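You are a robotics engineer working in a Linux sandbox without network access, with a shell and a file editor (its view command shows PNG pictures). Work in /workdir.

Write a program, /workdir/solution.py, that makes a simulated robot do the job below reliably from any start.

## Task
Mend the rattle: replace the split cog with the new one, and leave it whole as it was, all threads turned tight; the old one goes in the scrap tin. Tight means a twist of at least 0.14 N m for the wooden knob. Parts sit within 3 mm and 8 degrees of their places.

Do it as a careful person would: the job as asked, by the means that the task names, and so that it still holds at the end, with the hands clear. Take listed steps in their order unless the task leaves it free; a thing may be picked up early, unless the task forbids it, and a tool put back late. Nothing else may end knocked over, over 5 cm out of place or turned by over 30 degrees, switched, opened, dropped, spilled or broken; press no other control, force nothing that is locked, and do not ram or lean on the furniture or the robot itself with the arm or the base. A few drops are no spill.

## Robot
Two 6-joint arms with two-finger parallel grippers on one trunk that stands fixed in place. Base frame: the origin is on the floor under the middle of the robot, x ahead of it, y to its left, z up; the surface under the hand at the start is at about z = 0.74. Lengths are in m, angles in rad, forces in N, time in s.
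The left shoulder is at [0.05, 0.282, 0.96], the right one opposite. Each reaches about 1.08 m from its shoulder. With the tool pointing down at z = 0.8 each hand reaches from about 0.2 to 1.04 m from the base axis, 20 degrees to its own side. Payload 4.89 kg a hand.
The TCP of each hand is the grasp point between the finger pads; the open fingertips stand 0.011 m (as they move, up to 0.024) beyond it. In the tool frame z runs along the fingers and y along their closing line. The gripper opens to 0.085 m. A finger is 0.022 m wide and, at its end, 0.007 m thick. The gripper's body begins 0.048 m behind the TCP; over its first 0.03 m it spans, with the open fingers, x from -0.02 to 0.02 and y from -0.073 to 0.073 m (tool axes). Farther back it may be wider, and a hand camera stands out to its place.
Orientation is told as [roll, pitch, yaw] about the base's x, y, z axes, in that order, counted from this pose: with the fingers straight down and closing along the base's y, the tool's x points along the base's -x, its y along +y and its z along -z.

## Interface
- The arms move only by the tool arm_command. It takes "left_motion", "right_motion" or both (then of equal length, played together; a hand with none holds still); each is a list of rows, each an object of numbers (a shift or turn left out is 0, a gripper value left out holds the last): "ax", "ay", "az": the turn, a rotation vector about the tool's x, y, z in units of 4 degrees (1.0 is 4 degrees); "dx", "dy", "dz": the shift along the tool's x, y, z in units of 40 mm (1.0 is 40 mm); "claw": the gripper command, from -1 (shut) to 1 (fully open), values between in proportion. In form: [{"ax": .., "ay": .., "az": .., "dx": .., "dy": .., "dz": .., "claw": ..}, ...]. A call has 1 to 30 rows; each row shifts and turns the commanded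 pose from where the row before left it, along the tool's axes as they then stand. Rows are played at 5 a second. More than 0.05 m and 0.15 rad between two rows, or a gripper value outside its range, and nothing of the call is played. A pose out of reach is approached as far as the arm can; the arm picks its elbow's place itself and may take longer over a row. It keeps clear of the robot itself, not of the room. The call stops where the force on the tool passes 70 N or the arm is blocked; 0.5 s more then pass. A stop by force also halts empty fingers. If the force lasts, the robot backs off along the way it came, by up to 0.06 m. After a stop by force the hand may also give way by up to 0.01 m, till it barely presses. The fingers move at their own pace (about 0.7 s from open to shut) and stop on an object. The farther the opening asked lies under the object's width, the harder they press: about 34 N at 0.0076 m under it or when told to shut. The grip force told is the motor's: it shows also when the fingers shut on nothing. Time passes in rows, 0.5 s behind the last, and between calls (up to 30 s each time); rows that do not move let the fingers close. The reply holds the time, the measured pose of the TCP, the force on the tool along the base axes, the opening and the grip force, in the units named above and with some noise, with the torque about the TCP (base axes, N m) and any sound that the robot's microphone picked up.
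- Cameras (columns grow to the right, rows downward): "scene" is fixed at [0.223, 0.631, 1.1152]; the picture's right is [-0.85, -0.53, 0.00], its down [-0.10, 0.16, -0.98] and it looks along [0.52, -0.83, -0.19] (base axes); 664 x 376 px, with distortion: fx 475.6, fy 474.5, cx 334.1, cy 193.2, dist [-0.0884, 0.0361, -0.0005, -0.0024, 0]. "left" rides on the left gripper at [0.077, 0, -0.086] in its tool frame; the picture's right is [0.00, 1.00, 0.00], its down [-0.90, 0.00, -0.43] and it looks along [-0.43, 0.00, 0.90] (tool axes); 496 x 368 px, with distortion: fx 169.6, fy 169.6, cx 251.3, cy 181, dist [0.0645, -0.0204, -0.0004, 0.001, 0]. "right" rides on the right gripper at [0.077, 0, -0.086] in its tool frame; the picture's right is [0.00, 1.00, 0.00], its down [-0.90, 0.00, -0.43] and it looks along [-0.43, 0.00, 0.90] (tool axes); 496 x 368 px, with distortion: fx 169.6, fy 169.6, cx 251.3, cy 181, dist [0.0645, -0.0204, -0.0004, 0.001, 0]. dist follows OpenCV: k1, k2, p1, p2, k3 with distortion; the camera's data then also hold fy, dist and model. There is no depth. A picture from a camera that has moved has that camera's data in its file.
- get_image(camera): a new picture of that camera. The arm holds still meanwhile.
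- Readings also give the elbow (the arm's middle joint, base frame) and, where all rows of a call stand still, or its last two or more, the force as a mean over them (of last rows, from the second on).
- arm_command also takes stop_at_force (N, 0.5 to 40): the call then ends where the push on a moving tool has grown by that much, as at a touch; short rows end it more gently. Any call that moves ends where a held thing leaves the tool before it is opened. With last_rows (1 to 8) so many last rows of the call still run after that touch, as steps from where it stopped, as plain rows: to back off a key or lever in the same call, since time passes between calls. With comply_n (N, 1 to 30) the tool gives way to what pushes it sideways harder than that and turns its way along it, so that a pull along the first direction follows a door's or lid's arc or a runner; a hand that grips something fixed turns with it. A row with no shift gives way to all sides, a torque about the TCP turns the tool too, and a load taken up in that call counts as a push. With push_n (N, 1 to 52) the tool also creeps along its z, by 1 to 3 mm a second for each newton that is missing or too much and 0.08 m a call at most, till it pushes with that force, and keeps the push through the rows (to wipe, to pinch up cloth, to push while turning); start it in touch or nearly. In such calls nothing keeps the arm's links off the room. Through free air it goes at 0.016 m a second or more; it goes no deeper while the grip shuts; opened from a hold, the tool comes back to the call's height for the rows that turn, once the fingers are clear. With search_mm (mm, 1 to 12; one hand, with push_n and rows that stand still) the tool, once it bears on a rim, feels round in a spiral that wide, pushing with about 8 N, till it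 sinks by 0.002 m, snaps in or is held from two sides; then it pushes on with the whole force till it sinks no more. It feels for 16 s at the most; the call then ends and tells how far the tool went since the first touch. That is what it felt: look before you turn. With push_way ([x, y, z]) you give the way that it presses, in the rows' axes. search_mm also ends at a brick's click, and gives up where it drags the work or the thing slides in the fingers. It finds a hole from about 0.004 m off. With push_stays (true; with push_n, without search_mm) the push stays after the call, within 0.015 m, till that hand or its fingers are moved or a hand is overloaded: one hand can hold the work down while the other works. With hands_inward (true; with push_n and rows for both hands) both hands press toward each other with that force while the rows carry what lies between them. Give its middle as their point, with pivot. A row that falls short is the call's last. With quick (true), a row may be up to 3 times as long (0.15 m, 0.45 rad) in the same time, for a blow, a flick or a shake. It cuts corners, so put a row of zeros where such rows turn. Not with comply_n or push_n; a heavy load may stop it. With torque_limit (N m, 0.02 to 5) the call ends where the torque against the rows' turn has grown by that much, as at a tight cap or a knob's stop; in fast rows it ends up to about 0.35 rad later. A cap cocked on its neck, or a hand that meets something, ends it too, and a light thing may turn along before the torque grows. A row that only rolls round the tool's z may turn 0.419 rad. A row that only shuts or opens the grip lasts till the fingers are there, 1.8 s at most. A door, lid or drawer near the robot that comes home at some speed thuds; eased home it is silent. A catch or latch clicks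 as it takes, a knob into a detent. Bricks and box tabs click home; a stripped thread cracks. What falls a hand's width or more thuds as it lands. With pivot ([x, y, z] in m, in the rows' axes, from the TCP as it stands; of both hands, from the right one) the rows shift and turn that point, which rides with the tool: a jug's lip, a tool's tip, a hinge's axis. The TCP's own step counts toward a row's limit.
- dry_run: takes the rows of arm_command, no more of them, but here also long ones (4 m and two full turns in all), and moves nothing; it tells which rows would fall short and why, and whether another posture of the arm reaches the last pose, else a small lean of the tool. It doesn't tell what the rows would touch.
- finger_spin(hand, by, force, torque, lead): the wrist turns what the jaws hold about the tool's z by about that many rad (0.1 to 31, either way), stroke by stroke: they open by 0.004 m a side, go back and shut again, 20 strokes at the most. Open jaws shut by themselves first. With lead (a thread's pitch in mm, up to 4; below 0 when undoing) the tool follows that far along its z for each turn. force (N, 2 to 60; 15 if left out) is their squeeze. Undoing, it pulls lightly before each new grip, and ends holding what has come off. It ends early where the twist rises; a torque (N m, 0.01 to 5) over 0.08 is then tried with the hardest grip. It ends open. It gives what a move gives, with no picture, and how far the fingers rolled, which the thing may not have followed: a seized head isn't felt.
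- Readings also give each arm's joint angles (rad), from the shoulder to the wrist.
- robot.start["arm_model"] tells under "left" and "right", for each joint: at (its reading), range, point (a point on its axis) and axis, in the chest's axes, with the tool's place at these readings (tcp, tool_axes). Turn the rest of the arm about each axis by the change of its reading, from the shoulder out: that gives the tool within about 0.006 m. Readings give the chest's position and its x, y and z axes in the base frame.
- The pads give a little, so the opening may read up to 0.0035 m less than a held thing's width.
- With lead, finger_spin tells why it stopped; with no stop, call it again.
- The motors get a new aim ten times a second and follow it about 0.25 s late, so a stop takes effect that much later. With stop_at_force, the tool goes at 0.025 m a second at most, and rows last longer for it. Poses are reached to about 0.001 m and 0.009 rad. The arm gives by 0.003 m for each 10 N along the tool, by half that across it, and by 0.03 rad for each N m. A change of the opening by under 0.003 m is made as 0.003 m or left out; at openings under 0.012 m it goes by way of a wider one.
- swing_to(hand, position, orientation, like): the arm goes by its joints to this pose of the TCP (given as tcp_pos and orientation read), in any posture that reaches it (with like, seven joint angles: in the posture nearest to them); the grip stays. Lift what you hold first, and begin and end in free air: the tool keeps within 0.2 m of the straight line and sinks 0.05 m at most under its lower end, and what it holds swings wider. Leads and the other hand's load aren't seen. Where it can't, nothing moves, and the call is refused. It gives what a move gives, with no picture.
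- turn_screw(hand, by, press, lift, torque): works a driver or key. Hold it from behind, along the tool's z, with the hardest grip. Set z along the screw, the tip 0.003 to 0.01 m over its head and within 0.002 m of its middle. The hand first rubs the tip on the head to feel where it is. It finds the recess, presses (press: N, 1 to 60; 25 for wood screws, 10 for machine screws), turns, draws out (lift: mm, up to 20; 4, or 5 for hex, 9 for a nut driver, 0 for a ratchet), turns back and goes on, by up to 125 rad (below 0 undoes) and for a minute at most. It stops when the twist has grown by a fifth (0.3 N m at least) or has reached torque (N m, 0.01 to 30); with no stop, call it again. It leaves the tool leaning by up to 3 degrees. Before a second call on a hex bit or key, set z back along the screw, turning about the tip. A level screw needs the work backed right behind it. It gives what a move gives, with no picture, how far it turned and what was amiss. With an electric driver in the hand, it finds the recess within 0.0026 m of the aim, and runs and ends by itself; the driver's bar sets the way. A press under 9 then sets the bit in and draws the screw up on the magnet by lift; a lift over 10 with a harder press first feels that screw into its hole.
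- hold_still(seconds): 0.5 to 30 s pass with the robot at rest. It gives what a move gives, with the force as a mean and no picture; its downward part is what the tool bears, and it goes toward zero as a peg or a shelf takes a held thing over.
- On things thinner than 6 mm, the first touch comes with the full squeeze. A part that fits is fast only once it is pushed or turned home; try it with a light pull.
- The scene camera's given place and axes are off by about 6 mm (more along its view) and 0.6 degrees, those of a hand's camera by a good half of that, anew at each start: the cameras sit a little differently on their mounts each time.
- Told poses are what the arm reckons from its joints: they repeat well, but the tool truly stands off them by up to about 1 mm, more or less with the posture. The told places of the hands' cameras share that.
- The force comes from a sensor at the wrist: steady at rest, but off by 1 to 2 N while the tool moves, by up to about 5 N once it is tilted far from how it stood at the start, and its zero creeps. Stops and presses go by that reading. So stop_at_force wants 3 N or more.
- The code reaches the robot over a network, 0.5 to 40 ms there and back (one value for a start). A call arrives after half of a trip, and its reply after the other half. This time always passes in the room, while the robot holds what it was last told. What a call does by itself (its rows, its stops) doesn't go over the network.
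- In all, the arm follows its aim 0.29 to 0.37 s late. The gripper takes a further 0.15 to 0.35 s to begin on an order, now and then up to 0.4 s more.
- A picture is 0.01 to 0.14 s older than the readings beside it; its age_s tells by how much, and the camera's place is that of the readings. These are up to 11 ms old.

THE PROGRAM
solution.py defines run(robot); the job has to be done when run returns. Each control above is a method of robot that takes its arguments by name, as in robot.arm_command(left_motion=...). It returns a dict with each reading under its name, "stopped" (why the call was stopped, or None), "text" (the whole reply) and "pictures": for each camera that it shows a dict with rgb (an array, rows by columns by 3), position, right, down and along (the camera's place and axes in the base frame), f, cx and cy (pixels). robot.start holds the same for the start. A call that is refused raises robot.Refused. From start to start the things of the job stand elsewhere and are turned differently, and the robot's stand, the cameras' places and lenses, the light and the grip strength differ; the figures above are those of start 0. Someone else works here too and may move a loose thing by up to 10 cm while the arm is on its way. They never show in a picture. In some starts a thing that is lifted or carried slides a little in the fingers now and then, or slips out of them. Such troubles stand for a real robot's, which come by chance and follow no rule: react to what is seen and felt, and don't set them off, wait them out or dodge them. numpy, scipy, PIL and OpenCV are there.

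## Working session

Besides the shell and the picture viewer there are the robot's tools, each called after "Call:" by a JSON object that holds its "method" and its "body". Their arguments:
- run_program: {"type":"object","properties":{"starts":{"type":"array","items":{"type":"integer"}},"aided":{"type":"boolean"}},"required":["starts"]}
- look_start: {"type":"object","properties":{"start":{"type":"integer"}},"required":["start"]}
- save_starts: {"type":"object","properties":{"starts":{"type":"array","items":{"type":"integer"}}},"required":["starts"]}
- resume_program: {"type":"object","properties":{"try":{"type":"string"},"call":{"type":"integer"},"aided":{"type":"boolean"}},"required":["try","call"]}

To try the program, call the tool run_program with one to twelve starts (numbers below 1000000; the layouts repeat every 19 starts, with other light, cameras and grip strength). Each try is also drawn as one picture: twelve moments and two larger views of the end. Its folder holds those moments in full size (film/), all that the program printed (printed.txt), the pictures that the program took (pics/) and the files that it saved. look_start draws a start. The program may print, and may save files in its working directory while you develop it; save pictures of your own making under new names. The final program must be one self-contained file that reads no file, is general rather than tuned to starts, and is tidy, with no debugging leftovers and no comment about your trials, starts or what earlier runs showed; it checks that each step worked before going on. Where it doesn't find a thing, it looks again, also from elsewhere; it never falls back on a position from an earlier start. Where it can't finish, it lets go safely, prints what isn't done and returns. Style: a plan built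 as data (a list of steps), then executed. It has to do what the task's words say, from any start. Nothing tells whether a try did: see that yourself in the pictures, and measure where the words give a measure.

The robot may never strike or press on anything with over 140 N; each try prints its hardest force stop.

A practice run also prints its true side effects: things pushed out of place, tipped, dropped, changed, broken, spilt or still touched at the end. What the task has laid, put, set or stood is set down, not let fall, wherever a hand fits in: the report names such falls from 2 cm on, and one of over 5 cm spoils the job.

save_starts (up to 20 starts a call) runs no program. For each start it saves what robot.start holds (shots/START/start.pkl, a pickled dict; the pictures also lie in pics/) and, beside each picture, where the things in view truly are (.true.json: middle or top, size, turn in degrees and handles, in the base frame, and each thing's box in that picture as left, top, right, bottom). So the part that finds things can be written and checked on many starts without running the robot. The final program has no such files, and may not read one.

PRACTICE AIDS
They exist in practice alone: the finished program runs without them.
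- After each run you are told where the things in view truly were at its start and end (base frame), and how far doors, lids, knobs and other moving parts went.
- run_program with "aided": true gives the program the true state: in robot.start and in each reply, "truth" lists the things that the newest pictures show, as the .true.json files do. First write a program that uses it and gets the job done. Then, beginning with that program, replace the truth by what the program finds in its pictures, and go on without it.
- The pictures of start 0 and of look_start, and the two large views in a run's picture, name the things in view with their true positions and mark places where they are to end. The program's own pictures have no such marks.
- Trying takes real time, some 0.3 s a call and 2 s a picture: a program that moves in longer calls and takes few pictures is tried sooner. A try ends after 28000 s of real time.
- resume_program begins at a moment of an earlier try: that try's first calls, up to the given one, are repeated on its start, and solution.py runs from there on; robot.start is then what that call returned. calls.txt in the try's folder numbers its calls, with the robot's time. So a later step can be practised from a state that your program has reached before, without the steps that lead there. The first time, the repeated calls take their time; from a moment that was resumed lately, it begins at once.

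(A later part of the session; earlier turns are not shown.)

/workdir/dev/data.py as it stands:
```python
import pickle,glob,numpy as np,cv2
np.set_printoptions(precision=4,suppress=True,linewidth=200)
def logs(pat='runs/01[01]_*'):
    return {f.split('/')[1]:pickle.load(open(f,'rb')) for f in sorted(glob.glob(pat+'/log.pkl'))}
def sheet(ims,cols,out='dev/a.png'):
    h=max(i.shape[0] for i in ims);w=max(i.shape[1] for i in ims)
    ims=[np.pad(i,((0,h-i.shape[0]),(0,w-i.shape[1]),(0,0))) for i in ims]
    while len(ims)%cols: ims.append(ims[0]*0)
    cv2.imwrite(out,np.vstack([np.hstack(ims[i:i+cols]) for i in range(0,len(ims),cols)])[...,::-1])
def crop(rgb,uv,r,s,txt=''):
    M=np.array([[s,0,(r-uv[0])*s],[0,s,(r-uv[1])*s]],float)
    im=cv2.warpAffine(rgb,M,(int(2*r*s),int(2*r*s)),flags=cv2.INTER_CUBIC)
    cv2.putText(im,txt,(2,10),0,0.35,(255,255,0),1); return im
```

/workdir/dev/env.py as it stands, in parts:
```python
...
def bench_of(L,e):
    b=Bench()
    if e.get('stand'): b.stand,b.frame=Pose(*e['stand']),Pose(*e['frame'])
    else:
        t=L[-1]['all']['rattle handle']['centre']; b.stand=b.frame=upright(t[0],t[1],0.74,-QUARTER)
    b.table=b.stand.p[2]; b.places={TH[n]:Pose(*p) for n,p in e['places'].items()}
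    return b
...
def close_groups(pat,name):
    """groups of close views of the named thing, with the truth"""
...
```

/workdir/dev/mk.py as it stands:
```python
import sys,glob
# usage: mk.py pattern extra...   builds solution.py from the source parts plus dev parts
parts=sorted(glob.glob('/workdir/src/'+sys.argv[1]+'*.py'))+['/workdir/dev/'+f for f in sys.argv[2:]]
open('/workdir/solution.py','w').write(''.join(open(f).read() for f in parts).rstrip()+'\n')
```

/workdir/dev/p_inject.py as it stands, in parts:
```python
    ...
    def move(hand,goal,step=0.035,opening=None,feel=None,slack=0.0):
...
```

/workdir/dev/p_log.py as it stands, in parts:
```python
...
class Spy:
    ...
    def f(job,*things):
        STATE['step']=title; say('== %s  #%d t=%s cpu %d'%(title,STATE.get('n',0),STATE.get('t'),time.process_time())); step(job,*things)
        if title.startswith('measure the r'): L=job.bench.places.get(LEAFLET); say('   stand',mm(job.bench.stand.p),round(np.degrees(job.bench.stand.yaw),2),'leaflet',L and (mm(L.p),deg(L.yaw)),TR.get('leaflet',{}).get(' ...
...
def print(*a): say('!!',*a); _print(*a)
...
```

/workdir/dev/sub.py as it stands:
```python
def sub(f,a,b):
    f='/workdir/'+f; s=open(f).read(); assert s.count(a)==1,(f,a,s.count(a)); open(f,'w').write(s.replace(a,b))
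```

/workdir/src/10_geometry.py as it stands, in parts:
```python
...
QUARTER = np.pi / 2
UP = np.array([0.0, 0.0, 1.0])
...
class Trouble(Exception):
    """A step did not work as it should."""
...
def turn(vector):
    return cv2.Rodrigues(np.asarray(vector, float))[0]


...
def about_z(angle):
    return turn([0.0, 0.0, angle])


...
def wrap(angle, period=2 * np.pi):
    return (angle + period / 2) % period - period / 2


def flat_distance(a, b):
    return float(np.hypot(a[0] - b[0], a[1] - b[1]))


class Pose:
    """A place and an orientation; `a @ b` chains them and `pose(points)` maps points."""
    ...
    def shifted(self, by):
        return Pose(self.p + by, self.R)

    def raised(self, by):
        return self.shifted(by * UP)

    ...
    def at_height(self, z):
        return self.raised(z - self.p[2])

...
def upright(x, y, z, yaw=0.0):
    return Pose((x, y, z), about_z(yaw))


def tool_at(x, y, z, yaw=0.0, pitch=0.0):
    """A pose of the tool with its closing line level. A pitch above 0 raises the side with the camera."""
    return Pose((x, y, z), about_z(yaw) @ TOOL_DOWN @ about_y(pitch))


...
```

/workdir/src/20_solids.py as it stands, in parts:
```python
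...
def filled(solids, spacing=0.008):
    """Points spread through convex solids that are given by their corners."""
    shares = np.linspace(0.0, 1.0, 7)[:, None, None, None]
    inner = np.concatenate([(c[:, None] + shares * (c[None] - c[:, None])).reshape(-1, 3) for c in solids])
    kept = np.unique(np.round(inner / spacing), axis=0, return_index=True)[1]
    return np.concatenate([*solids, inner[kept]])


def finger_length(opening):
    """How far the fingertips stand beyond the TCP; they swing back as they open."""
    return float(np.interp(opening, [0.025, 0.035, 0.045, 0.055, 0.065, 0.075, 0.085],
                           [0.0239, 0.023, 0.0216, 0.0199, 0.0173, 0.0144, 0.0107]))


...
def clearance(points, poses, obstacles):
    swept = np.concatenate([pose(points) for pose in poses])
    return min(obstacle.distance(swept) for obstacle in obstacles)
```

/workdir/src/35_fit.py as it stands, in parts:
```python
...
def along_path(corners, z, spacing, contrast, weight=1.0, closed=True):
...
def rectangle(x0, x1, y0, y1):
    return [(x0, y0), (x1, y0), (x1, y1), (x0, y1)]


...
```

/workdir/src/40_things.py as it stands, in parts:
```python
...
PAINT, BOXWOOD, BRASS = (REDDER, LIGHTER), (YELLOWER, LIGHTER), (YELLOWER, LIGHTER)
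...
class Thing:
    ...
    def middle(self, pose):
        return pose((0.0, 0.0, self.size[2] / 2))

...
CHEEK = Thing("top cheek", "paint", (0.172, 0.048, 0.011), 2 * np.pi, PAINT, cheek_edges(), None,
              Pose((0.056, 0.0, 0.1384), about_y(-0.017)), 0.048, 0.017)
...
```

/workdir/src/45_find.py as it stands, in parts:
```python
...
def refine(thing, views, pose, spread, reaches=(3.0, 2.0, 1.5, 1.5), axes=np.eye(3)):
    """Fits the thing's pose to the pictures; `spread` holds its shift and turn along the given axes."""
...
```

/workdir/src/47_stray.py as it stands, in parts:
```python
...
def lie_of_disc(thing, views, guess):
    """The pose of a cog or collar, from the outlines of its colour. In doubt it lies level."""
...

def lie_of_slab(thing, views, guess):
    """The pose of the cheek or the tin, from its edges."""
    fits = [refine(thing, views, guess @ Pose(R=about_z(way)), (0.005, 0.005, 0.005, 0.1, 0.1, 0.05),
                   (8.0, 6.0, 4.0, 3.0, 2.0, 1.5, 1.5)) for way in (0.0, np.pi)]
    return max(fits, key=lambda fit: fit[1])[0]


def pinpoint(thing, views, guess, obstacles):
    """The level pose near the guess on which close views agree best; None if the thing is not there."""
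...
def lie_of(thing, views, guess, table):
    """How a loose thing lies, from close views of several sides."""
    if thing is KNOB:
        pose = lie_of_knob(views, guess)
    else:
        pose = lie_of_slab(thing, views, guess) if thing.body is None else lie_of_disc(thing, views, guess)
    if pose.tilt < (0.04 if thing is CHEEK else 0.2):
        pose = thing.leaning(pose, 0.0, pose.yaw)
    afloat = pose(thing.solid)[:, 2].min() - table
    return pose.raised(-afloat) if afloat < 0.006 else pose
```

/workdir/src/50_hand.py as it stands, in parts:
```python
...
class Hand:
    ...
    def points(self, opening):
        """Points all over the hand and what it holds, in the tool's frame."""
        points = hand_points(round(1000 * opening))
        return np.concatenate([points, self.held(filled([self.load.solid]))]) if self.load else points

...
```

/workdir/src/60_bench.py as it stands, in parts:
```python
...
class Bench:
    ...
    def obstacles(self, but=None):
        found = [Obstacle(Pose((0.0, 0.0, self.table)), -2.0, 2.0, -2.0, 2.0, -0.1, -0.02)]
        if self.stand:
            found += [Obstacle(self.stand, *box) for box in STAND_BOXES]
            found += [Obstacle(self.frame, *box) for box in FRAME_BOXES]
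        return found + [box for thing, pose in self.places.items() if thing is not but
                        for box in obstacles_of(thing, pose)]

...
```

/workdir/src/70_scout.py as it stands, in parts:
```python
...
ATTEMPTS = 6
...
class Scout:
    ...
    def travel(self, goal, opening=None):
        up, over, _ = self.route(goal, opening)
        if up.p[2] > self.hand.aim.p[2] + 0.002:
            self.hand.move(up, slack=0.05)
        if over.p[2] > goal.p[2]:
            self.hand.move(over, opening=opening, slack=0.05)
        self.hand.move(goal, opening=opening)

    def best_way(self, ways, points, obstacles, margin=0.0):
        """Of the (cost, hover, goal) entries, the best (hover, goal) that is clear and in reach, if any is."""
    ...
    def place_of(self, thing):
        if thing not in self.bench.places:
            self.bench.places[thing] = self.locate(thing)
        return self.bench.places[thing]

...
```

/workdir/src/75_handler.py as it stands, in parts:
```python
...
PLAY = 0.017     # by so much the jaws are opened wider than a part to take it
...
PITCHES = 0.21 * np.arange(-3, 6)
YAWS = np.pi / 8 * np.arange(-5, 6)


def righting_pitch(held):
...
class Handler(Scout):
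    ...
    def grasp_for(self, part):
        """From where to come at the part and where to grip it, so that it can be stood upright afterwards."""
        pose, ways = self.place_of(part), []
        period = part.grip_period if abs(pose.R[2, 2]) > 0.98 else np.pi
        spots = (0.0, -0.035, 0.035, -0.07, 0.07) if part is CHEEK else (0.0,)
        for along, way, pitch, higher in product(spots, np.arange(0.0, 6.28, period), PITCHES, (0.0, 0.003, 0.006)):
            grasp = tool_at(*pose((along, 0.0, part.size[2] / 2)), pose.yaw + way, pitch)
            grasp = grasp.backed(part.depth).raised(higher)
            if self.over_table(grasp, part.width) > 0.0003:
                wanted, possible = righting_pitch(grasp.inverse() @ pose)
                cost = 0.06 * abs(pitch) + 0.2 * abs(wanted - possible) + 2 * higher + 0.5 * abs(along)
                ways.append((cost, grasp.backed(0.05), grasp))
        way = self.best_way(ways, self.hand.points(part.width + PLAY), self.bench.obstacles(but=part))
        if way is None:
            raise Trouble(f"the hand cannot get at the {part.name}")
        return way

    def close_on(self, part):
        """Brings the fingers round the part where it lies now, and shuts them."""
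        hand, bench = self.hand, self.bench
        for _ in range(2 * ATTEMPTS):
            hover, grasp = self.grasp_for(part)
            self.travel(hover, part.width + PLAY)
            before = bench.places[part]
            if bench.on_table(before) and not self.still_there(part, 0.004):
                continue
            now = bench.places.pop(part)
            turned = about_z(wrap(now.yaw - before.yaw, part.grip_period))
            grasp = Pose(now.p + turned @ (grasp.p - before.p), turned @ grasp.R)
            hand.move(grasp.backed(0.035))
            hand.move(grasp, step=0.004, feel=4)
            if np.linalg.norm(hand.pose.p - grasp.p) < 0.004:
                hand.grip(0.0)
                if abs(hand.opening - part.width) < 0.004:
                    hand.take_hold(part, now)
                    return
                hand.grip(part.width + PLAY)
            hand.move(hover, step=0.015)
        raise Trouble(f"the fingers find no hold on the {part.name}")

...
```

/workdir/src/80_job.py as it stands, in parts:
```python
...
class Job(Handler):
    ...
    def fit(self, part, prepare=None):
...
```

Call:
{"method": "run_program", "body": {"starts": [69,72,75,76,77,78,79,80,81,82], "aided": true}}

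```text
start 69: the program ran to its end; ended at 579 s after 335 calls; force stops 0; side effects: rattle knob on the floor; picture: runs/021_start69/film.png
truly, at the start (base frame, m): rattle frame middle [0.65, 0.139, 0.864], turned -90.0 degrees; cog middle [0.575, 0.31, 0.753], turned -77.0 degrees; top cheek middle [0.65, 0.139, 0.884], turned -90.0 degrees; brass collar middle [0.65, 0.195, 0.893], turned -90.0 degrees; wooden knob middle [0.65, 0.195, 0.914], turned -90.0 degrees; split cog middle [0.65, 0.195, 0.864], turned -90.0 degrees; scrap tin top [0.63, -0.19, 0.744], turned -90.0 degrees; scrap tin middle [0.63, -0.19, 0.754], turned -90.0 degrees; rattle handle middle [0.65, 0.195, 0.831], turned -90.0 degrees
truly, at the end (base frame, m): rattle frame middle [0.65, 0.139, 0.864], turned -90.0 degrees; rattle tongue middle [0.65, 0.118, 0.863], turned -90.0 degrees; cog middle [0.575, 0.31, 0.753], turned -77.0 degrees; top cheek middle [0.65, 0.139, 0.884], turned -90.0 degrees; brass collar middle [0.65, 0.195, 0.893], turned -90.0 degrees; wooden knob middle [0.074, 1.056, 0.016], turned -11.0 degrees; split cog middle [0.65, 0.195, 0.864], turned -90.0 degrees; scrap tin top [0.63, -0.19, 0.744], turned -90.0 degrees; rattle handle middle [0.65, 0.195, 0.831], turned -89.0 degrees
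Lost the wooden knob (made-up slip); looking for it.
Could not set the knob aside: the wooden knob is nowhere to be seen.
Not done: set the knob aside; set the collar aside; set the top cheek aside; put the split cog in the scrap tin; fit the new cog; fit the top cheek; fit the collar; screw the knob on tight; take the hand away

start 72: the program ran to its end; ended at 991 s after 394 calls; force stops 0; side effects: none; picture: runs/021_start72/film.png
truly, at the start (base frame, m): rattle frame middle [0.7, 0.089, 0.864], turned -90.0 degrees; rattle tongue middle [0.7, 0.068, 0.863], turned -90.0 degrees; cog middle [0.628, 0.19, 0.753], turned 152.0 degrees; top cheek middle [0.7, 0.089, 0.884], turned -90.0 degrees; brass collar middle [0.7, 0.145, 0.893], turned -90.0 degrees; wooden knob middle [0.7, 0.145, 0.914], turned -90.0 degrees; split cog middle [0.7, 0.145, 0.864], turned -90.0 degrees; scrap tin top [0.581, 0.035, 0.744], turned -92.0 degrees; scrap tin middle [0.581, 0.035, 0.754], turned -92.0 degrees; rattle handle middle [0.7, 0.145, 0.831], turned -90.0 degrees; leaflet middle [0.91, -0.003, 0.873], turned -111.0 degrees
truly, at the end (base frame, m): rattle frame middle [0.7, 0.089, 0.864], turned -91.0 degrees; rattle tongue middle [0.699, 0.068, 0.863], turned -91.0 degrees; cog middle [0.7, 0.145, 0.864], turned -91.0 degrees; top cheek middle [0.7, 0.089, 0.884], turned -91.0 degrees; brass collar middle [0.701, 0.145, 0.893], turned -91.0 degrees; wooden knob middle [0.7, 0.145, 0.914], turned 95.0 degrees; split cog middle [0.579, 0.036, 0.757], turned -180.0 degrees; scrap tin top [0.581, 0.035, 0.744], turned -92.0 degrees; rattle handle middle [0.7, 0.145, 0.831], turned -88.0 degrees; scrap tin middle [0.581, 0.035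, 0.754], turned -92.0 degrees
Lost the wooden knob (made-up slip); looking for it.
Lost the new cog (made-up slip); looking for it.
Lost the top cheek (it slipped out of the fingers); looking for it.
Lost the brass collar (made-up slip); looking for it.
The rattle is mended.

start 75: the program ran to its end; ended at 635 s after 287 calls; force stops 0; side effects: rattle old cog on the floor; rattle old cog was dropped, not set down; picture: runs/021_start75/film.png
truly, at the start (base frame, m): rattle frame middle [0.75, 0.139, 0.864], turned -90.0 degrees; rattle tongue middle [0.75, 0.118, 0.863], turned -90.0 degrees; cog middle [0.823, -0.028, 0.753], turned 171.0 degrees; top cheek middle [0.75, 0.139, 0.884], turned -90.0 degrees; brass collar middle [0.75, 0.195, 0.893], turned -90.0 degrees; wooden knob middle [0.75, 0.195, 0.914], turned -90.0 degrees; split cog middle [0.75, 0.195, 0.864], turned -90.0 degrees; scrap tin top [0.636, 0.018, 0.744], turned 30.0 degrees; scrap tin middle [0.636, 0.018, 0.754], turned 30.0 degrees; rattle handle middle [0.75, 0.195, 0.831], turned -90.0 degrees
truly, at the end (base frame, m): rattle frame middle [0.75, 0.139, 0.864], turned -90.0 degrees; rattle tongue middle [0.751, 0.118, 0.863], turned -92.0 degrees; cog middle [0.823, -0.028, 0.753], turned 171.0 degrees; top cheek middle [0.761, 0.525, 0.745], turned 0.0 degrees; brass collar middle [0.679, 0.386, 0.745], turned -90.0 degrees; wooden knob middle [0.698, 0.305, 0.753], turned -112.0 degrees; split cog middle [0.287, 0.332, 0.025], turned -91.0 degrees; scrap tin top [0.636, 0.018, 0.744], turned 30.0 degrees; rattle handle middle [0.75, 0.195, 0.831], turned -89.0 degrees; scrap tin middle [0.636, 0.018, 0.754], turned 30.0 degrees
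Lost the top cheek (made-up slip); looking for it.
Lost the split cog (made-up slip); looking for it.
Could not put the split cog in the scrap tin: the split cog is nowhere to be seen.
Not done: put the split cog in the scrap tin; fit the new cog; fit the top cheek; fit the collar; screw the knob on tight; take the hand away

start 76: the program ran to its end; ended at 904 s after 334 calls; force stops 0; side effects: none; picture: runs/021_start76/film.png
truly, at the start (base frame, m): rattle frame middle [0.7, 0.039, 0.864], turned -90.0 degrees; rattle tongue middle [0.7, 0.018, 0.863], turned -90.0 degrees; cog middle [0.663, -0.143, 0.753], turned 172.0 degrees; top cheek middle [0.7, 0.039, 0.884], turned -90.0 degrees; brass collar middle [0.7, 0.095, 0.893], turned -90.0 degrees; wooden knob middle [0.7, 0.095, 0.914], turned -90.0 degrees; split cog middle [0.7, 0.095, 0.864], turned -90.0 degrees; scrap tin top [0.68, -0.29, 0.744], turned -90.0 degrees; rattle handle middle [0.7, 0.095, 0.831], turned -90.0 degrees; scrap tin middle [0.68, -0.29, 0.754], turned -90.0 degrees
truly, at the end (base frame, m): rattle frame middle [0.7, 0.039, 0.864], turned -89.0 degrees; rattle tongue middle [0.701, 0.018, 0.863], turned -89.0 degrees; cog middle [0.7, 0.095, 0.864], turned -90.0 degrees; top cheek middle [0.701, 0.039, 0.884], turned -89.0 degrees; brass collar middle [0.7, 0.095, 0.893], turned -89.0 degrees; wooden knob middle [0.7, 0.095, 0.914], turned -107.0 degrees; split cog middle [0.679, -0.289, 0.757], turned 158.0 degrees; scrap tin top [0.68, -0.29, 0.744], turned -90.0 degrees; rattle handle middle [0.7, 0.095, 0.831], turned -88.0 degrees
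Lost the top cheek (made-up slip); looking for it.
Lost the new cog (made-up slip); looking for it.
Lost the top cheek (made-up slip); looking for it.
The rattle is mended.

start 77: the program ran to its end; ended at 1314 s after 673 calls; force stops 0; side effects: none; picture: runs/021_start77/film.png
truly, at the start (base frame, m): rattle frame middle [0.65, 0.089, 0.864], turned -90.0 degrees; cog middle [0.512, 0.034, 0.753], turned 63.0 degrees; top cheek middle [0.65, 0.089, 0.884], turned -90.0 degrees; brass collar middle [0.65, 0.145, 0.893], turned -90.0 degrees; wooden knob middle [0.65, 0.145, 0.914], turned -90.0 degrees; split cog middle [0.65, 0.145, 0.864], turned -90.0 degrees; scrap tin top [0.63, -0.24, 0.744], turned -90.0 degrees; rattle handle middle [0.65, 0.145, 0.831], turned -90.0 degrees; scrap tin middle [0.63, -0.24, 0.754], turned -90.0 degrees
truly, at the end (base frame, m): rattle frame middle [0.65, 0.088, 0.864], turned -90.0 degrees; rattle tongue middle [0.65, 0.067, 0.864], turned -90.0 degrees; cog middle [0.512, 0.034, 0.753], turned 63.0 degrees; top cheek middle [0.709, 0.187, 0.764], turned -14.0 degrees; brass collar middle [0.62, 0.336, 0.745], turned -90.0 degrees; wooden knob middle [0.6, 0.255, 0.753], turned 24.0 degrees; split cog middle [0.65, 0.144, 0.864], turned -89.0 degrees; rattle handle middle [0.65, 0.145, 0.832], turned -89.0 degrees
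Lost the wooden knob (made-up slip); looking for it.
Lost the top cheek (made-up slip); looking for it.
Could not set the top cheek aside: the fingers find no hold on the top cheek.
Not done: set the top cheek aside; put the split cog in the scrap tin; fit the new cog; fit the top cheek; fit the collar; screw the knob on tight; take the hand away

start 78: the program ran to its end; ended at 354 s after 93 calls; force stops 0; side effects: none; picture: runs/021_start78/film.png
truly, at the start (base frame, m): rattle frame middle [0.55, 0.089, 0.864], turned -90.0 degrees; rattle tongue middle [0.55, 0.068, 0.863], turned -90.0 degrees; cog middle [0.409, -0.033, 0.753], turned -3.0 degrees; top cheek middle [0.55, 0.089, 0.884], turned -90.0 degrees; brass collar middle [0.55, 0.145, 0.893], turned -90.0 degrees; wooden knob middle [0.55, 0.145, 0.914], turned -90.0 degrees; split cog middle [0.55, 0.145, 0.864], turned -90.0 degrees; scrap tin top [0.53, -0.24, 0.744], turned -90.0 degrees; scrap tin middle [0.53, -0.24, 0.754], turned -90.0 degrees; rattle handle middle [0.55, 0.145, 0.831], turned -90.0 degrees
truly, at the end (base frame, m): rattle frame middle [0.55, 0.089, 0.864], turned -90.0 degrees; rattle tongue middle [0.55, 0.068, 0.863], turned -90.0 degrees; cog middle [0.409, -0.033, 0.753], turned -3.0 degrees; top cheek middle [0.55, 0.089, 0.884], turned -90.0 degrees; brass collar middle [0.713, 0.216, 0.753], turned -16.0 degrees; wooden knob middle [0.472, 0.256, 0.753], turned -149.0 degrees; split cog middle [0.55, 0.145, 0.864], turned -90.0 degrees; scrap tin top [0.53, -0.24, 0.744], turned -90.0 degrees; rattle handle middle [0.55, 0.145, 0.831], turned -88.0 degrees; leaflet middle [0.82, 0.132, 0.873], turned -86.0 degrees
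Lost the brass collar (made-up slip); looking for it.
Could not set the collar aside: the hand cannot get at the brass collar.
Not done: set the collar aside; set the top cheek aside; put the split cog in the scrap tin; fit the new cog; fit the top cheek; fit the collar; screw the knob on tight; take the hand away

start 79: the program ran to its end; ended at 971 s after 365 calls; force stops 0; side effects: none; picture: runs/021_start79/film.png
truly, at the start (base frame, m): rattle frame middle [0.6, 0.039, 0.864], turned -90.0 degrees; rattle tongue middle [0.6, 0.018, 0.863], turned -90.0 degrees; cog middle [0.524, -0.143, 0.753], turned -71.0 degrees; top cheek middle [0.6, 0.039, 0.884], turned -90.0 degrees; brass collar middle [0.6, 0.095, 0.893], turned -90.0 degrees; wooden knob middle [0.6, 0.095, 0.914], turned -90.0 degrees; split cog middle [0.6, 0.095, 0.864], turned -90.0 degrees; scrap tin top [0.58, -0.29, 0.744], turned -90.0 degrees; rattle handle middle [0.6, 0.095, 0.831], turned -90.0 degrees; scrap tin middle [0.58, -0.29, 0.754], turned -90.0 degrees
truly, at the end (base frame, m): rattle frame middle [0.6, 0.039, 0.864], turned -90.0 degrees; rattle tongue middle [0.601, 0.018, 0.863], turned -90.0 degrees; cog middle [0.6, 0.095, 0.864], turned -90.0 degrees; top cheek middle [0.6, 0.039, 0.884], turned -90.0 degrees; brass collar middle [0.599, 0.095, 0.893], turned -97.0 degrees; wooden knob middle [0.6, 0.095, 0.914], turned -93.0 degrees; split cog middle [0.58, -0.289, 0.757], turned 135.0 degrees; scrap tin top [0.58, -0.29, 0.744], turned -90.0 degrees; rattle handle middle [0.6, 0.095, 0.831], turned -88.0 degrees
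Lost the split cog (made-up slip); looking for it.
Lost the new cog (made-up slip); looking for it.
Lost the top cheek (it slipped out of the fingers); looking for it.
Lost the brass collar (made-up slip); looking for it.
The rattle is mended.

start 80: the program ran to its end; ended at 981 s after 382 calls; force stops 0; side effects: none; picture: runs/021_start80/film.png
truly, at the start (base frame, m): rattle frame middle [0.6, 0.089, 0.864], turned -90.0 degrees; cog middle [0.506, 0.028, 0.753], turned -16.0 degrees; top cheek middle [0.6, 0.089, 0.884], turned -90.0 degrees; brass collar middle [0.6, 0.145, 0.893], turned -90.0 degrees; wooden knob middle [0.6, 0.145, 0.914], turned -90.0 degrees; split cog middle [0.6, 0.145, 0.864], turned -90.0 degrees; scrap tin top [0.607, -0.112, 0.744], turned -19.0 degrees; rattle handle middle [0.6, 0.145, 0.831], turned -90.0 degrees; scrap tin middle [0.607, -0.112, 0.754], turned -19.0 degrees
truly, at the end (base frame, m): rattle frame middle [0.601, 0.089, 0.864], turned -89.0 degrees; cog middle [0.6, 0.145, 0.864], turned 90.0 degrees; top cheek middle [0.6, 0.089, 0.884], turned -89.0 degrees; brass collar middle [0.6, 0.145, 0.893], turned -85.0 degrees; wooden knob middle [0.6, 0.145, 0.914], turned 131.0 degrees; split cog middle [0.607, -0.112, 0.757], turned -135.0 degrees; scrap tin top [0.607, -0.112, 0.744], turned -19.0 degrees; rattle handle middle [0.6, 0.145, 0.831], turned -88.0 degrees
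Lost the wooden knob (made-up slip); looking for it.
Lost the top cheek (made-up slip); looking for it.
Lost the brass collar (made-up slip); looking for it.
The rattle is mended.

start 81: the program ran to its end; ended at 881 s after 311 calls; force stops 0; side effects: none; picture: runs/021_start81/film.png
truly, at the start (base frame, m): rattle frame middle [0.6, 0.089, 0.864], turned -90.0 degrees; rattle tongue middle [0.6, 0.068, 0.863], turned -90.0 degrees; cog middle [0.646, -0.09, 0.753], turned -118.0 degrees; top cheek middle [0.6, 0.089, 0.884], turned -90.0 degrees; brass collar middle [0.6, 0.145, 0.893], turned -90.0 degrees; wooden knob middle [0.6, 0.145, 0.914], turned -90.0 degrees; split cog middle [0.6, 0.145, 0.864], turned -90.0 degrees; scrap tin top [0.464, -0.155, 0.744], turned 70.0 degrees; rattle handle middle [0.6, 0.145, 0.831], turned -90.0 degrees; scrap tin middle [0.464, -0.155, 0.754], turned 70.0 degrees; leaflet middle [0.836, -0.025, 0.873], turned -87.0 degrees
truly, at the end (base frame, m): rattle frame middle [0.6, 0.089, 0.864], turned -90.0 degrees; rattle tongue middle [0.6, 0.068, 0.863], turned -90.0 degrees; cog middle [0.6, 0.145, 0.864], turned -180.0 degrees; top cheek middle [0.6, 0.089, 0.884], turned -90.0 degrees; brass collar middle [0.6, 0.145, 0.893], turned -100.0 degrees; wooden knob middle [0.6, 0.145, 0.914], turned -108.0 degrees; split cog middle [0.465, -0.154, 0.757], turned -179.0 degrees; scrap tin top [0.464, -0.155, 0.744], turned 70.0 degrees; rattle handle middle [0.6, 0.145, 0.831], turned -88.0 degrees
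Lost the wooden knob (made-up slip); looking for it.
Lost the split cog (made-up slip); looking for it.
Lost the brass collar (made-up slip); looking for it.
The rattle is mended.

start 82: the program ran to its end; ended at 1102 s after 456 calls; force stops 0; side effects: none; picture: runs/021_start82/film.png
truly, at the start (base frame, m): rattle frame middle [0.6, 0.089, 0.864], turned -90.0 degrees; rattle tongue middle [0.6, 0.068, 0.863], turned -90.0 degrees; cog middle [0.674, -0.056, 0.753], turned 76.0 degrees; top cheek middle [0.6, 0.089, 0.884], turned -90.0 degrees; brass collar middle [0.6, 0.145, 0.893], turned -90.0 degrees; wooden knob middle [0.6, 0.145, 0.914], turned -90.0 degrees; split cog middle [0.6, 0.145, 0.864], turned -90.0 degrees; scrap tin top [0.53, -0.148, 0.744], turned 24.0 degrees; rattle handle middle [0.6, 0.145, 0.831], turned -90.0 degrees; leaflet middle [0.875, 0.209, 0.873], turned -80.0 degrees; scrap tin middle [0.53, -0.148, 0.754], turned 24.0 degrees
truly, at the end (base frame, m): rattle frame middle [0.6, 0.089, 0.864], turned -90.0 degrees; rattle tongue middle [0.6, 0.068, 0.863], turned -90.0 degrees; cog middle [0.6, 0.145, 0.864], turned -180.0 degrees; top cheek middle [0.6, 0.089, 0.884], turned -89.0 degrees; brass collar middle [0.6, 0.145, 0.893], turned -9.0 degrees; wooden knob middle [0.6, 0.145, 0.914], turned -28.0 degrees; split cog middle [0.53, -0.149, 0.757], turned 135.0 degrees; scrap tin top [0.53, -0.148, 0.744], turned 24.0 degrees; rattle handle middle [0.6, 0.145, 0.831], turned -88.0 degrees
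Lost the brass collar (made-up slip); looking for it.
Lost the top cheek (made-up slip); looking for it.
Lost the wooden knob (made-up slip); looking for it.
The rattle is mended.
```

```bash
cd /workdir && sed -n '/== set the top cheek/,$p' runs/021_start77/trace.txt | cut -c1-200 | head -24; cd dev; cat > t15.py <<'E'
from env import *
th=CHEEK; last=None
for run,L,idx,t in close_groups('0[12][01689]_*','top cheek'):
    if last and last[0]==run and np.linalg.norm(np.subtract(last[1],t['centre']))<0.02 and t['tilt']!=90: continue
    last=run,t['centre']
    V=[L[i]['view'] for i in idx]; e=L[idx[-1]]; b=bench_of(L,e)
    g=upright(*(np.array(t['centre'])-(0.004,0.003,th.size[2]/2-0.004)),np.radians(t['yaw']))
    p=pinpoint(th,V,g,b.obstacles(but=th))
    if p is None: print(run,idx[0],'none',t); continue
    fits = [refine(th, V, p @ Pose(R=about_z(way)), (0.005, 0.005, 0.005, 0.1, 0.1, 0.05),(8.0, 6.0, 4.0, 3.0, 2.0, 1.5, 1.5)) for way in (0.0, np.pi)]
    q,s=max(fits,key=lambda f:f[1])
    E=along_path(rectangle(-.086,.086,-.0055,.0055),.048,.004,PAINT)+along_path(rectangle(-.086,.086,-.0055,.0055),.0,.004,PAINT)
    on=replace(th,size=(.172,.011,.048),edges=E)
    r,u=refine(on,V,p.at_height(b.table),(0.005,0.005,0,0,0,0.05),(8.0, 6.0, 4.0, 3.0, 2.0, 1.5, 1.5))
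    print(run,idx[0],len(V),'z',t['centre'][2],'tilt',t['tilt'],'pin',np.round(1000*(th.middle(p)-t['centre'])),'flat %.2f'%s,round(np.degrees(q.tilt)),'edge %.2f'%u,np.round(1000*(on.middle(r)-t['centre'])),round(np.degrees(wrap(r.yaw-np.radians(t['yaw']),np.pi))))
E
python t15.py
```

```text
== set the top cheek aside  #104 t=373.9 cpu 14
      grasp yaw -90 pitch 0 at [0.65, 0.089, 0.901] # 105
    #113 arm_command {} p [0.6263, 0.2765, 0.9479] F [0.2, 0.0, 0.0] w 0.068 ['heard: thud']
DROP top cheek at [0.626, 0.276, 0.948] # 113
!! Lost the top cheek (made-up slip); looking for it.
      likeliest 9 [(0.51, [0.71, 0.182, 0.75]), (0.38, [0.647, 0.045, 0.885]), (0.35, [0.647, 0.095, 0.885])]
      likeliest 5 [(0.56, [0.712, 0.187, 0.768])]
   examine top cheek guess [0.71, 0.182, 0.75] -> [0.714, 0.189, 0.766] err [2.5, 2.2, 1.5] tilt 13/67 pic 37 # 153
      grasp yaw -12 pitch 12 at [0.717, 0.188, 0.782] # 154
      likeliest 9 [(0.57, [0.712, 0.19, 0.765]), (0.38, [0.647, 0.087, 0.885]), (0.38, [0.647, 0.037, 0.885])]
      likeliest 5 [(0.64, [0.712, 0.187, 0.765])]
   examine top cheek guess [0.712, 0.19, 0.765] -> [0.709, 0.184, 0.756] err [-1.9, -5.6, -8.0] tilt 3/90 pic 51 # 199
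      grasp yaw -12 pitch 12 at [0.747, 0.176, 0.772] # 200
      likeliest 9 [(0.53, [0.712, 0.185, 0.765]), (0.38, [0.647, 0.087, 0.885]), (0.37, [0.647, 0.037, 0.885])]
      likeliest 5 [(0.63, [0.71, 0.182, 0.765])]
   examine top cheek guess [0.712, 0.185, 0.765] -> [0.709, 0.18, 0.757] err [-0.9, -4.9, -6.5] tilt 0/90 pic 65 # 244
      grasp yaw -13 pitch 24 at [0.75, 0.171, 0.773] # 245
      likeliest 9 [(0.51, [0.712, 0.182, 0.75]), (0.37, [0.647, 0.087, 0.885]), (0.37, [0.647, 0.037, 0.885])]
      likeliest 5 [(0.63, [0.71, 0.182, 0.771])]
   examine top cheek guess [0.712, 0.182, 0.75] -> [0.71, 0.186, 0.769] err [0.8, 4.6, 4.7] tilt 0/90 pic 79 # 290
      grasp yaw -13 pitch 0 at [0.744, 0.178, 0.786] # 291
      likeliest 9 [(0.54, [0.712, 0.185, 0.765]), (0.37, [0.647, 0.087, 0.885]), (0.37, [0.647, 0.037, 0.885])]
      likeliest 5 [(0.64, [0.71, 0.185, 0.768])]
   examine top cheek guess [0.712, 0.185, 0.765] -> [0.708, 0.182, 0.757] err [-2.4, -4.3, -6.8] tilt 0/90 pic 93 # 336
016_start61 42 3 z 0.752 tilt 4 pin [-2.  2.  7.] flat 0.94 4 edge 0.04 [-2.  5. 12.] -4
016_start62 32 3 z 0.745 tilt 0 pin [-2. -1.  7.] flat 1.00 0 edge 0.05 [-5.  1. 19.] 2
016_start63 32 3 z 0.884 tilt 1 pin [-2. -1.  4.] flat 0.92 1 edge 0.22 [  -3.   -1. -120.] 0
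016_start63 42 3 z 0.745 tilt 180 pin [1. 2. 4.] flat 0.98 0 edge 0.10 [ 4.  2. 19.] 0
016_start64 32 3 z 0.884 tilt 1 pin [-2. -1.  4.] flat 0.89 1 edge 0.21 [  -5.   -0. -120.] 0
016_start64 42 3 z 0.762 tilt 11 pin [1. 5. 7.] flat 0.98 11 edge 0.09 [ 3. -5.  2.] 2
016_start65 42 3 z 0.745 tilt 180 pin [ 1. -1.  4.] flat 0.99 0 edge 0.08 [ 1. -2. 19.] 7
018_start12 25 3 z 0.745 tilt 0 pin [-2. -1.  4.] flat 0.98 0 edge 0.05 [ 2. -7. 19.] -5
018_start57 25 3 z 0.745 tilt 0 pin [-2. -1.  4.] flat 0.97 0 edge 0.03 [ 2. -4. 19.] 2
019_start52 38 3 z 0.745 tilt 0 pin [-2. -1.  4.] flat 0.98 0 edge 0.05 [-0. -5. 19.] -7
019_start68 31 3 z 0.764 tilt 90 pin [-2. -1.  4.] flat 0.31 9 edge 0.73 [ 0. -0. -0.] 0
019_start68 47 3 z 0.764 tilt 90 pin [-2. -1.  4.] flat 0.31 9 edge 0.73 [ 0. -0. -0.] 0
019_start68 59 3 z 0.764 tilt 90 pin [-2. -1.  4.] flat 0.32 9 edge 0.73 [ 0. -0. -0.] 0
019_start68 71 3 z 0.764 tilt 90 pin [-2. -1.  4.] flat 0.30 9 edge 0.73 [-0. -1. -0.] 0
019_start68 83 3 z 0.764 tilt 90 pin [-2. -1.  4.] flat 0.31 9 edge 0.70 [ 0.  0. -0.] 0
019_start68 96 3 z 0.764 tilt 90 pin [-2.  2.  4.] flat 0.35 5 edge 0.73 [ 0.  0. -0.] 0
019_start68 108 3 z 0.764 tilt 90 pin [-2. -1.  4.] flat 0.29 9 edge 0.71 [ 0. -0. -0.] 0
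019_start68 121 3 z 0.764 tilt 90 pin [ 1. -1.  4.] flat 0.26 7 edge 0.73 [ 0. -1. -0.] 0
019_start68 134 3 z 0.764 tilt 90 pin [-2. -1.  4.] flat 0.31 9 edge 0.72 [ 0. -1. -0.] 0
019_start68 147 3 z 0.764 tilt 90 pin [-2. -1.  4.] flat 0.31 9 edge 0.71 [ 0. -1. -0.] 0
019_start68 160 3 z 0.764 tilt 90 pin [-2. -1.  4.] flat 0.30 8 edge 0.70 [ 0. -1. -0.] 0
019_start68 173 3 z 0.764 tilt 90 pin [-2. -1.  4.] flat 0.31 8 edge 0.68 [ 0. -0. -0.] 0
019_start70 31 3 z 0.76 tilt 170 pin [ -4. -11.  10.] flat 0.83 10 edge 0.16 [-5. -9.  5.] 0
019_start73 50 3 z 0.745 tilt 0 pin [ 1. -1.  4.] flat 1.00 0 edge 0.05 [ 3. -7. 19.] 5
020_start68 33 5 z 0.745 tilt 0 pin [-2. -1.  4.] flat 0.98 0 edge 0.03 [-0. -1. 19.] -1
020_start69 50 5 z 0.745 tilt 0 pin [-2. -1.  4.] flat 0.98 0 edge 0.03 [ 0. -1. 19.] -1
020_start70 43 5 z 0.745 tilt 0 pin [ 1. -1.  4.] flat 0.89 0 edge 0.13 [ 1. -1. 19.] 5
020_start70 80 5 z 0.745 tilt 0 pin [ 1. -1.  4.] flat 0.87 0 edge 0.08 [ 2. -6. 19.] -5
020_start72 63 5 z 0.745 tilt 0 pin [-2. -1.  4.] flat 0.96 0 edge 0.03 [-1. -3. 19.] 2
020_start73 50 5 z 0.745 tilt 0 pin [ 1. -1.  4.] flat 1.00 0 edge 0.16 [  1. -11.  19.] 0
020_start74 60 5 z 0.745 tilt 0 pin [ 1. -1.  4.] flat 0.97 0 edge 0.04 [ 1. -3. 19.] -3
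020_start75 18 5 z 0.745 tilt 180 pin [-2. -1.  4.] flat 0.93 0 edge 0.11 [ 3. -1. 19.] 1
021_start72 61 5 z 0.745 tilt 0 pin [-2. -1.  4.] flat 0.95 0 edge 0.03 [-1.  2. 19.] 5
021_start75 18 5 z 0.745 tilt 0 pin [ 1. -1.  4.] flat 0.97 0 edge 0.10 [ 2.  2. 19.] 0
021_start76 18 5 z 0.745 tilt 0 pin [ 1. -1.  4.] flat 0.96 1 edge 0.07 [-2.  2. 19.] 3
021_start76 57 5 z 0.745 tilt 0 pin [ 1. -1.  4.] flat 0.99 0 edge 0.03 [ 1. -2. 19.] 0
021_start77 33 5 z 0.764 tilt 67 pin [ 1.  7. 16.] flat 0.39 8 edge 0.17 [ 1.  7. -0.] 2
021_start77 47 5 z 0.764 tilt 90 pin [ 1. -3. -2.] flat 0.29 2 edge 0.60 [ 1. -0. -0.] 0
021_start77 61 5 z 0.764 tilt 90 pin [ 1. -3.  1.] flat 0.38 0 edge 0.60 [ 0. -1. -0.] 0
021_start77 75 5 z 0.764 tilt 90 pin [1. 2. 7.] flat 0.35 1 edge 0.60 [ 0.  0. -0.] 0
021_start77 89 5 z 0.764 tilt 90 pin [ 1. -3.  1.] flat 0.38 1 edge 0.60 [ 0. -0. -0.] 0
021_start77 103 5 z 0.764 tilt 90 pin [-2. -1.  4.] flat 0.34 4 edge 0.61 [-0. -0. -0.] 0
021_start77 117 5 z 0.764 tilt 90 pin [ 1. -3.  1.] flat 0.38 0 edge 0.64 [ 0. -0. -0.] 0
021_start77 131 5 z 0.764 tilt 90 pin [ 1.  2. 10.] flat 0.33 1 edge 0.64 [ 0. -1. -0.] 0
021_start77 145 5 z 0.764 tilt 90 pin [-2.  2.  7.] flat 0.33 1 edge 0.63 [ 0. -0. -0.] 0
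021_start77 159 5 z 0.764 tilt 90 pin [-2. -3.  1.] flat 0.34 6 edge 0.64 [-0.  0. -0.] 0
021_start77 173 5 z 0.764 tilt 90 pin [ 1. -1.  7.] flat 0.33 0 edge 0.60 [ 0. -1. -0.] 0
021_start77 187 5 z 0.764 tilt 90 pin [ 1. -6. -2.] flat 0.34 5 edge 0.65 [-0. -0. -0.] 0
021_start79 59 5 z 0.745 tilt 0 pin [ 1. -1.  4.] flat 0.98 0 edge 0.03 [ 1. -4. 19.] -3
021_start80 50 5 z 0.745 tilt 0 pin [-2. -1.  4.] flat 0.99 0 edge 0.03 [ 1. -1. 19.] 0
021_start82 60 5 z 0.745 tilt 0 pin [-2. -1.  4.] flat 0.97 0 edge 0.05 [-2. -2. 20.] 11
```

```bash
cd /workdir && python - <<'E'
import sys; sys.path.insert(0,'dev')
from sub import sub
sub('src/47_stray.py','''def lie_of_slab(thing, views, guess):
    """The pose of the cheek or the tin, from its edges."""
    fits = [refine(thing, views, guess @ Pose(R=about_z(way)), (0.005, 0.005, 0.005, 0.1, 0.1, 0.05),
                   (8.0, 6.0, 4.0, 3.0, 2.0, 1.5, 1.5)) for way in (0.0, np.pi)]
    return max(fits, key=lambda fit: fit[1])[0]
''','''def lie_of_slab(thing, views, guess, table):
    """The pose of the cheek or the tin, from its edges. The cheek may also stand on its long edge."""
    reaches = (8.0, 6.0, 4.0, 3.0, 2.0, 1.5, 1.5)
    fits = [refine(thing, views, guess @ Pose(R=about_z(way)), (0.005, 0.005, 0.005, 0.1, 0.1, 0.05), reaches)
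            for way in (0.0, np.pi)]
    if thing is CHEEK:
        _, breadth, thickness = CHEEK.size
        side = rectangle(-0.086, 0.086, -thickness / 2, thickness / 2)
        on_edge = replace(CHEEK, edges=along_path(side, 0.0, 0.004, PAINT) + along_path(side, breadth, 0.004, PAINT))
        pose, support = refine(on_edge, views, guess.at_height(table), (0.005, 0.005, 0.0, 0.0, 0.0, 0.05), reaches)
        fits.append((pose @ Pose((0.0, thickness / 2, breadth / 2), turn((QUARTER, 0.0, 0.0))), support))
    return max(fits, key=lambda fit: fit[1])[0]
''')
sub('src/47_stray.py','''    else:
        pose = lie_of_slab(thing, views, guess) if thing.body is None else lie_of_disc(thing, views, guess)
''','''    elif thing.body is None:
        pose = lie_of_slab(thing, views, guess, table)
    else:
        pose = lie_of_disc(thing, views, guess)
''')
sub('src/75_handler.py','''    def close_on(self, part):
        """Brings the fingers round the part where it lies now, and shuts them."""
        hand, bench = self.hand, self.bench
        for _ in range(2 * ATTEMPTS):
''','''    def tip_flat(self, cheek):
        """With the fingers astride it, tips a cheek that stands on its edge over to the side that has more room."""
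        hand, obstacles = self.hand, self.bench.obstacles(but=cheek)
        pose, opening = self.bench.places.pop(cheek), cheek.size[2] + PLAY
        yaw, height = np.arctan2(pose.R[1, 0], pose.R[0, 0]), finger_length(opening) + 0.013
        tops = [pose((along, 0.0, cheek.size[2] / 2)) + height * UP for along in GRIP_SPOTS]
        poses = [tool_at(*top, yaw + way) for top in tops for way in (0.0, np.pi)]
        way = self.best_way([(0.1 * flat_distance(astride.p, pose.p), astride.raised(0.04), astride)
                             for astride in poses], hand.points(opening), obstacles)
        if way is None:
            raise Trouble(f"the hand cannot get at the {cheek.name}")
        push = max((0.028 * pose.R[:, 2], -0.028 * pose.R[:, 2]),
                   key=lambda push: clearance(filled([cheek.solid]), [pose.shifted(1.5 * push)], obstacles[1:]))
        self.travel(way[0], opening)
        if not hand.move(way[1], step=0.004, feel=4):
            hand.move(way[1].shifted(push), step=0.004, feel=6)
        hand.move(hand.aim.raised(0.04), step=0.004)

    def close_on(self, part):
        """Brings the fingers round the part where it lies now, and shuts them."""
        hand, bench = self.hand, self.bench
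        for _ in range(2 * ATTEMPTS):
            if part is CHEEK and self.place_of(part).tilt > 1.0:
                self.tip_flat(part)
                continue
''')
sub('src/75_handler.py','''        spots = (0.0, -0.035, 0.035, -0.07, 0.07) if part is CHEEK else (0.0,)
''','''        spots = GRIP_SPOTS if part is CHEEK else (0.0,)
''')
sub('src/75_handler.py','''YAWS = np.pi / 8 * np.arange(-5, 6)
''','''YAWS = np.pi / 8 * np.arange(-5, 6)
GRIP_SPOTS = (0.0, -0.035, 0.035, -0.07, 0.07)  # along the cheek, from its middle
''')
E
python dev/mk.py '' p_log.py p_inject.py && awk 'length>120' src/*.py; grep -n "get_image" runs/021_start77/calls.txt | sed -n '38,54p' | cut -c1-80 | head -3; sed -n '/== set the collar/,$p' runs/021_start78/trace.txt | cut -c1-200 | head; grep DROP runs/021_start69/trace.txt runs/021_start75/trace.txt
```

```text
153:153 452.7 s get_image
163:163 472.3 s get_image
165:165 474.8 s get_image
== set the collar aside  #45 t=280.7 cpu 7
      grasp yaw 0 pitch 0 at [0.55, 0.145, 0.913] # 46
    #54 arm_command {} p [0.4914, 0.3032, 0.9499] F [-0.2, 0.7, 0.3] w 0.048 ['heard: thud']
DROP brass collar at [0.491, 0.303, 0.95] # 54
!! Lost the brass collar (made-up slip); looking for it.
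      likeliest 9 [(0.74, [0.705, 0.21, 0.765]), (0.18, [0.663, 0.188, 0.84]), (0.13, [0.683, 0.248, 0.825])]
      likeliest 5 [(0.68, [0.708, 0.215, 0.75])]
   examine brass collar guess [0.705, 0.21, 0.765] -> [0.711, 0.216, 0.753] err [-1.6, 0.3, -0.2] tilt 45/45 pic 22 # 91
!! Could not set the collar aside: the hand cannot get at the brass collar.
!! Not done: set the collar aside; set the top cheek aside; put the split cog in the scrap tin; fit the new cog; fit the top cheek; fit the collar; screw the knob on tight; take the hand away
runs/021_start69/trace.txt:DROP wooden knob at [0.643, 0.238, 0.94] # 40
runs/021_start75/trace.txt:DROP top cheek at [0.754, 0.288, 0.949] # 68
runs/021_start75/trace.txt:DROP split cog at [0.702, 0.121, 0.959] # 131
```

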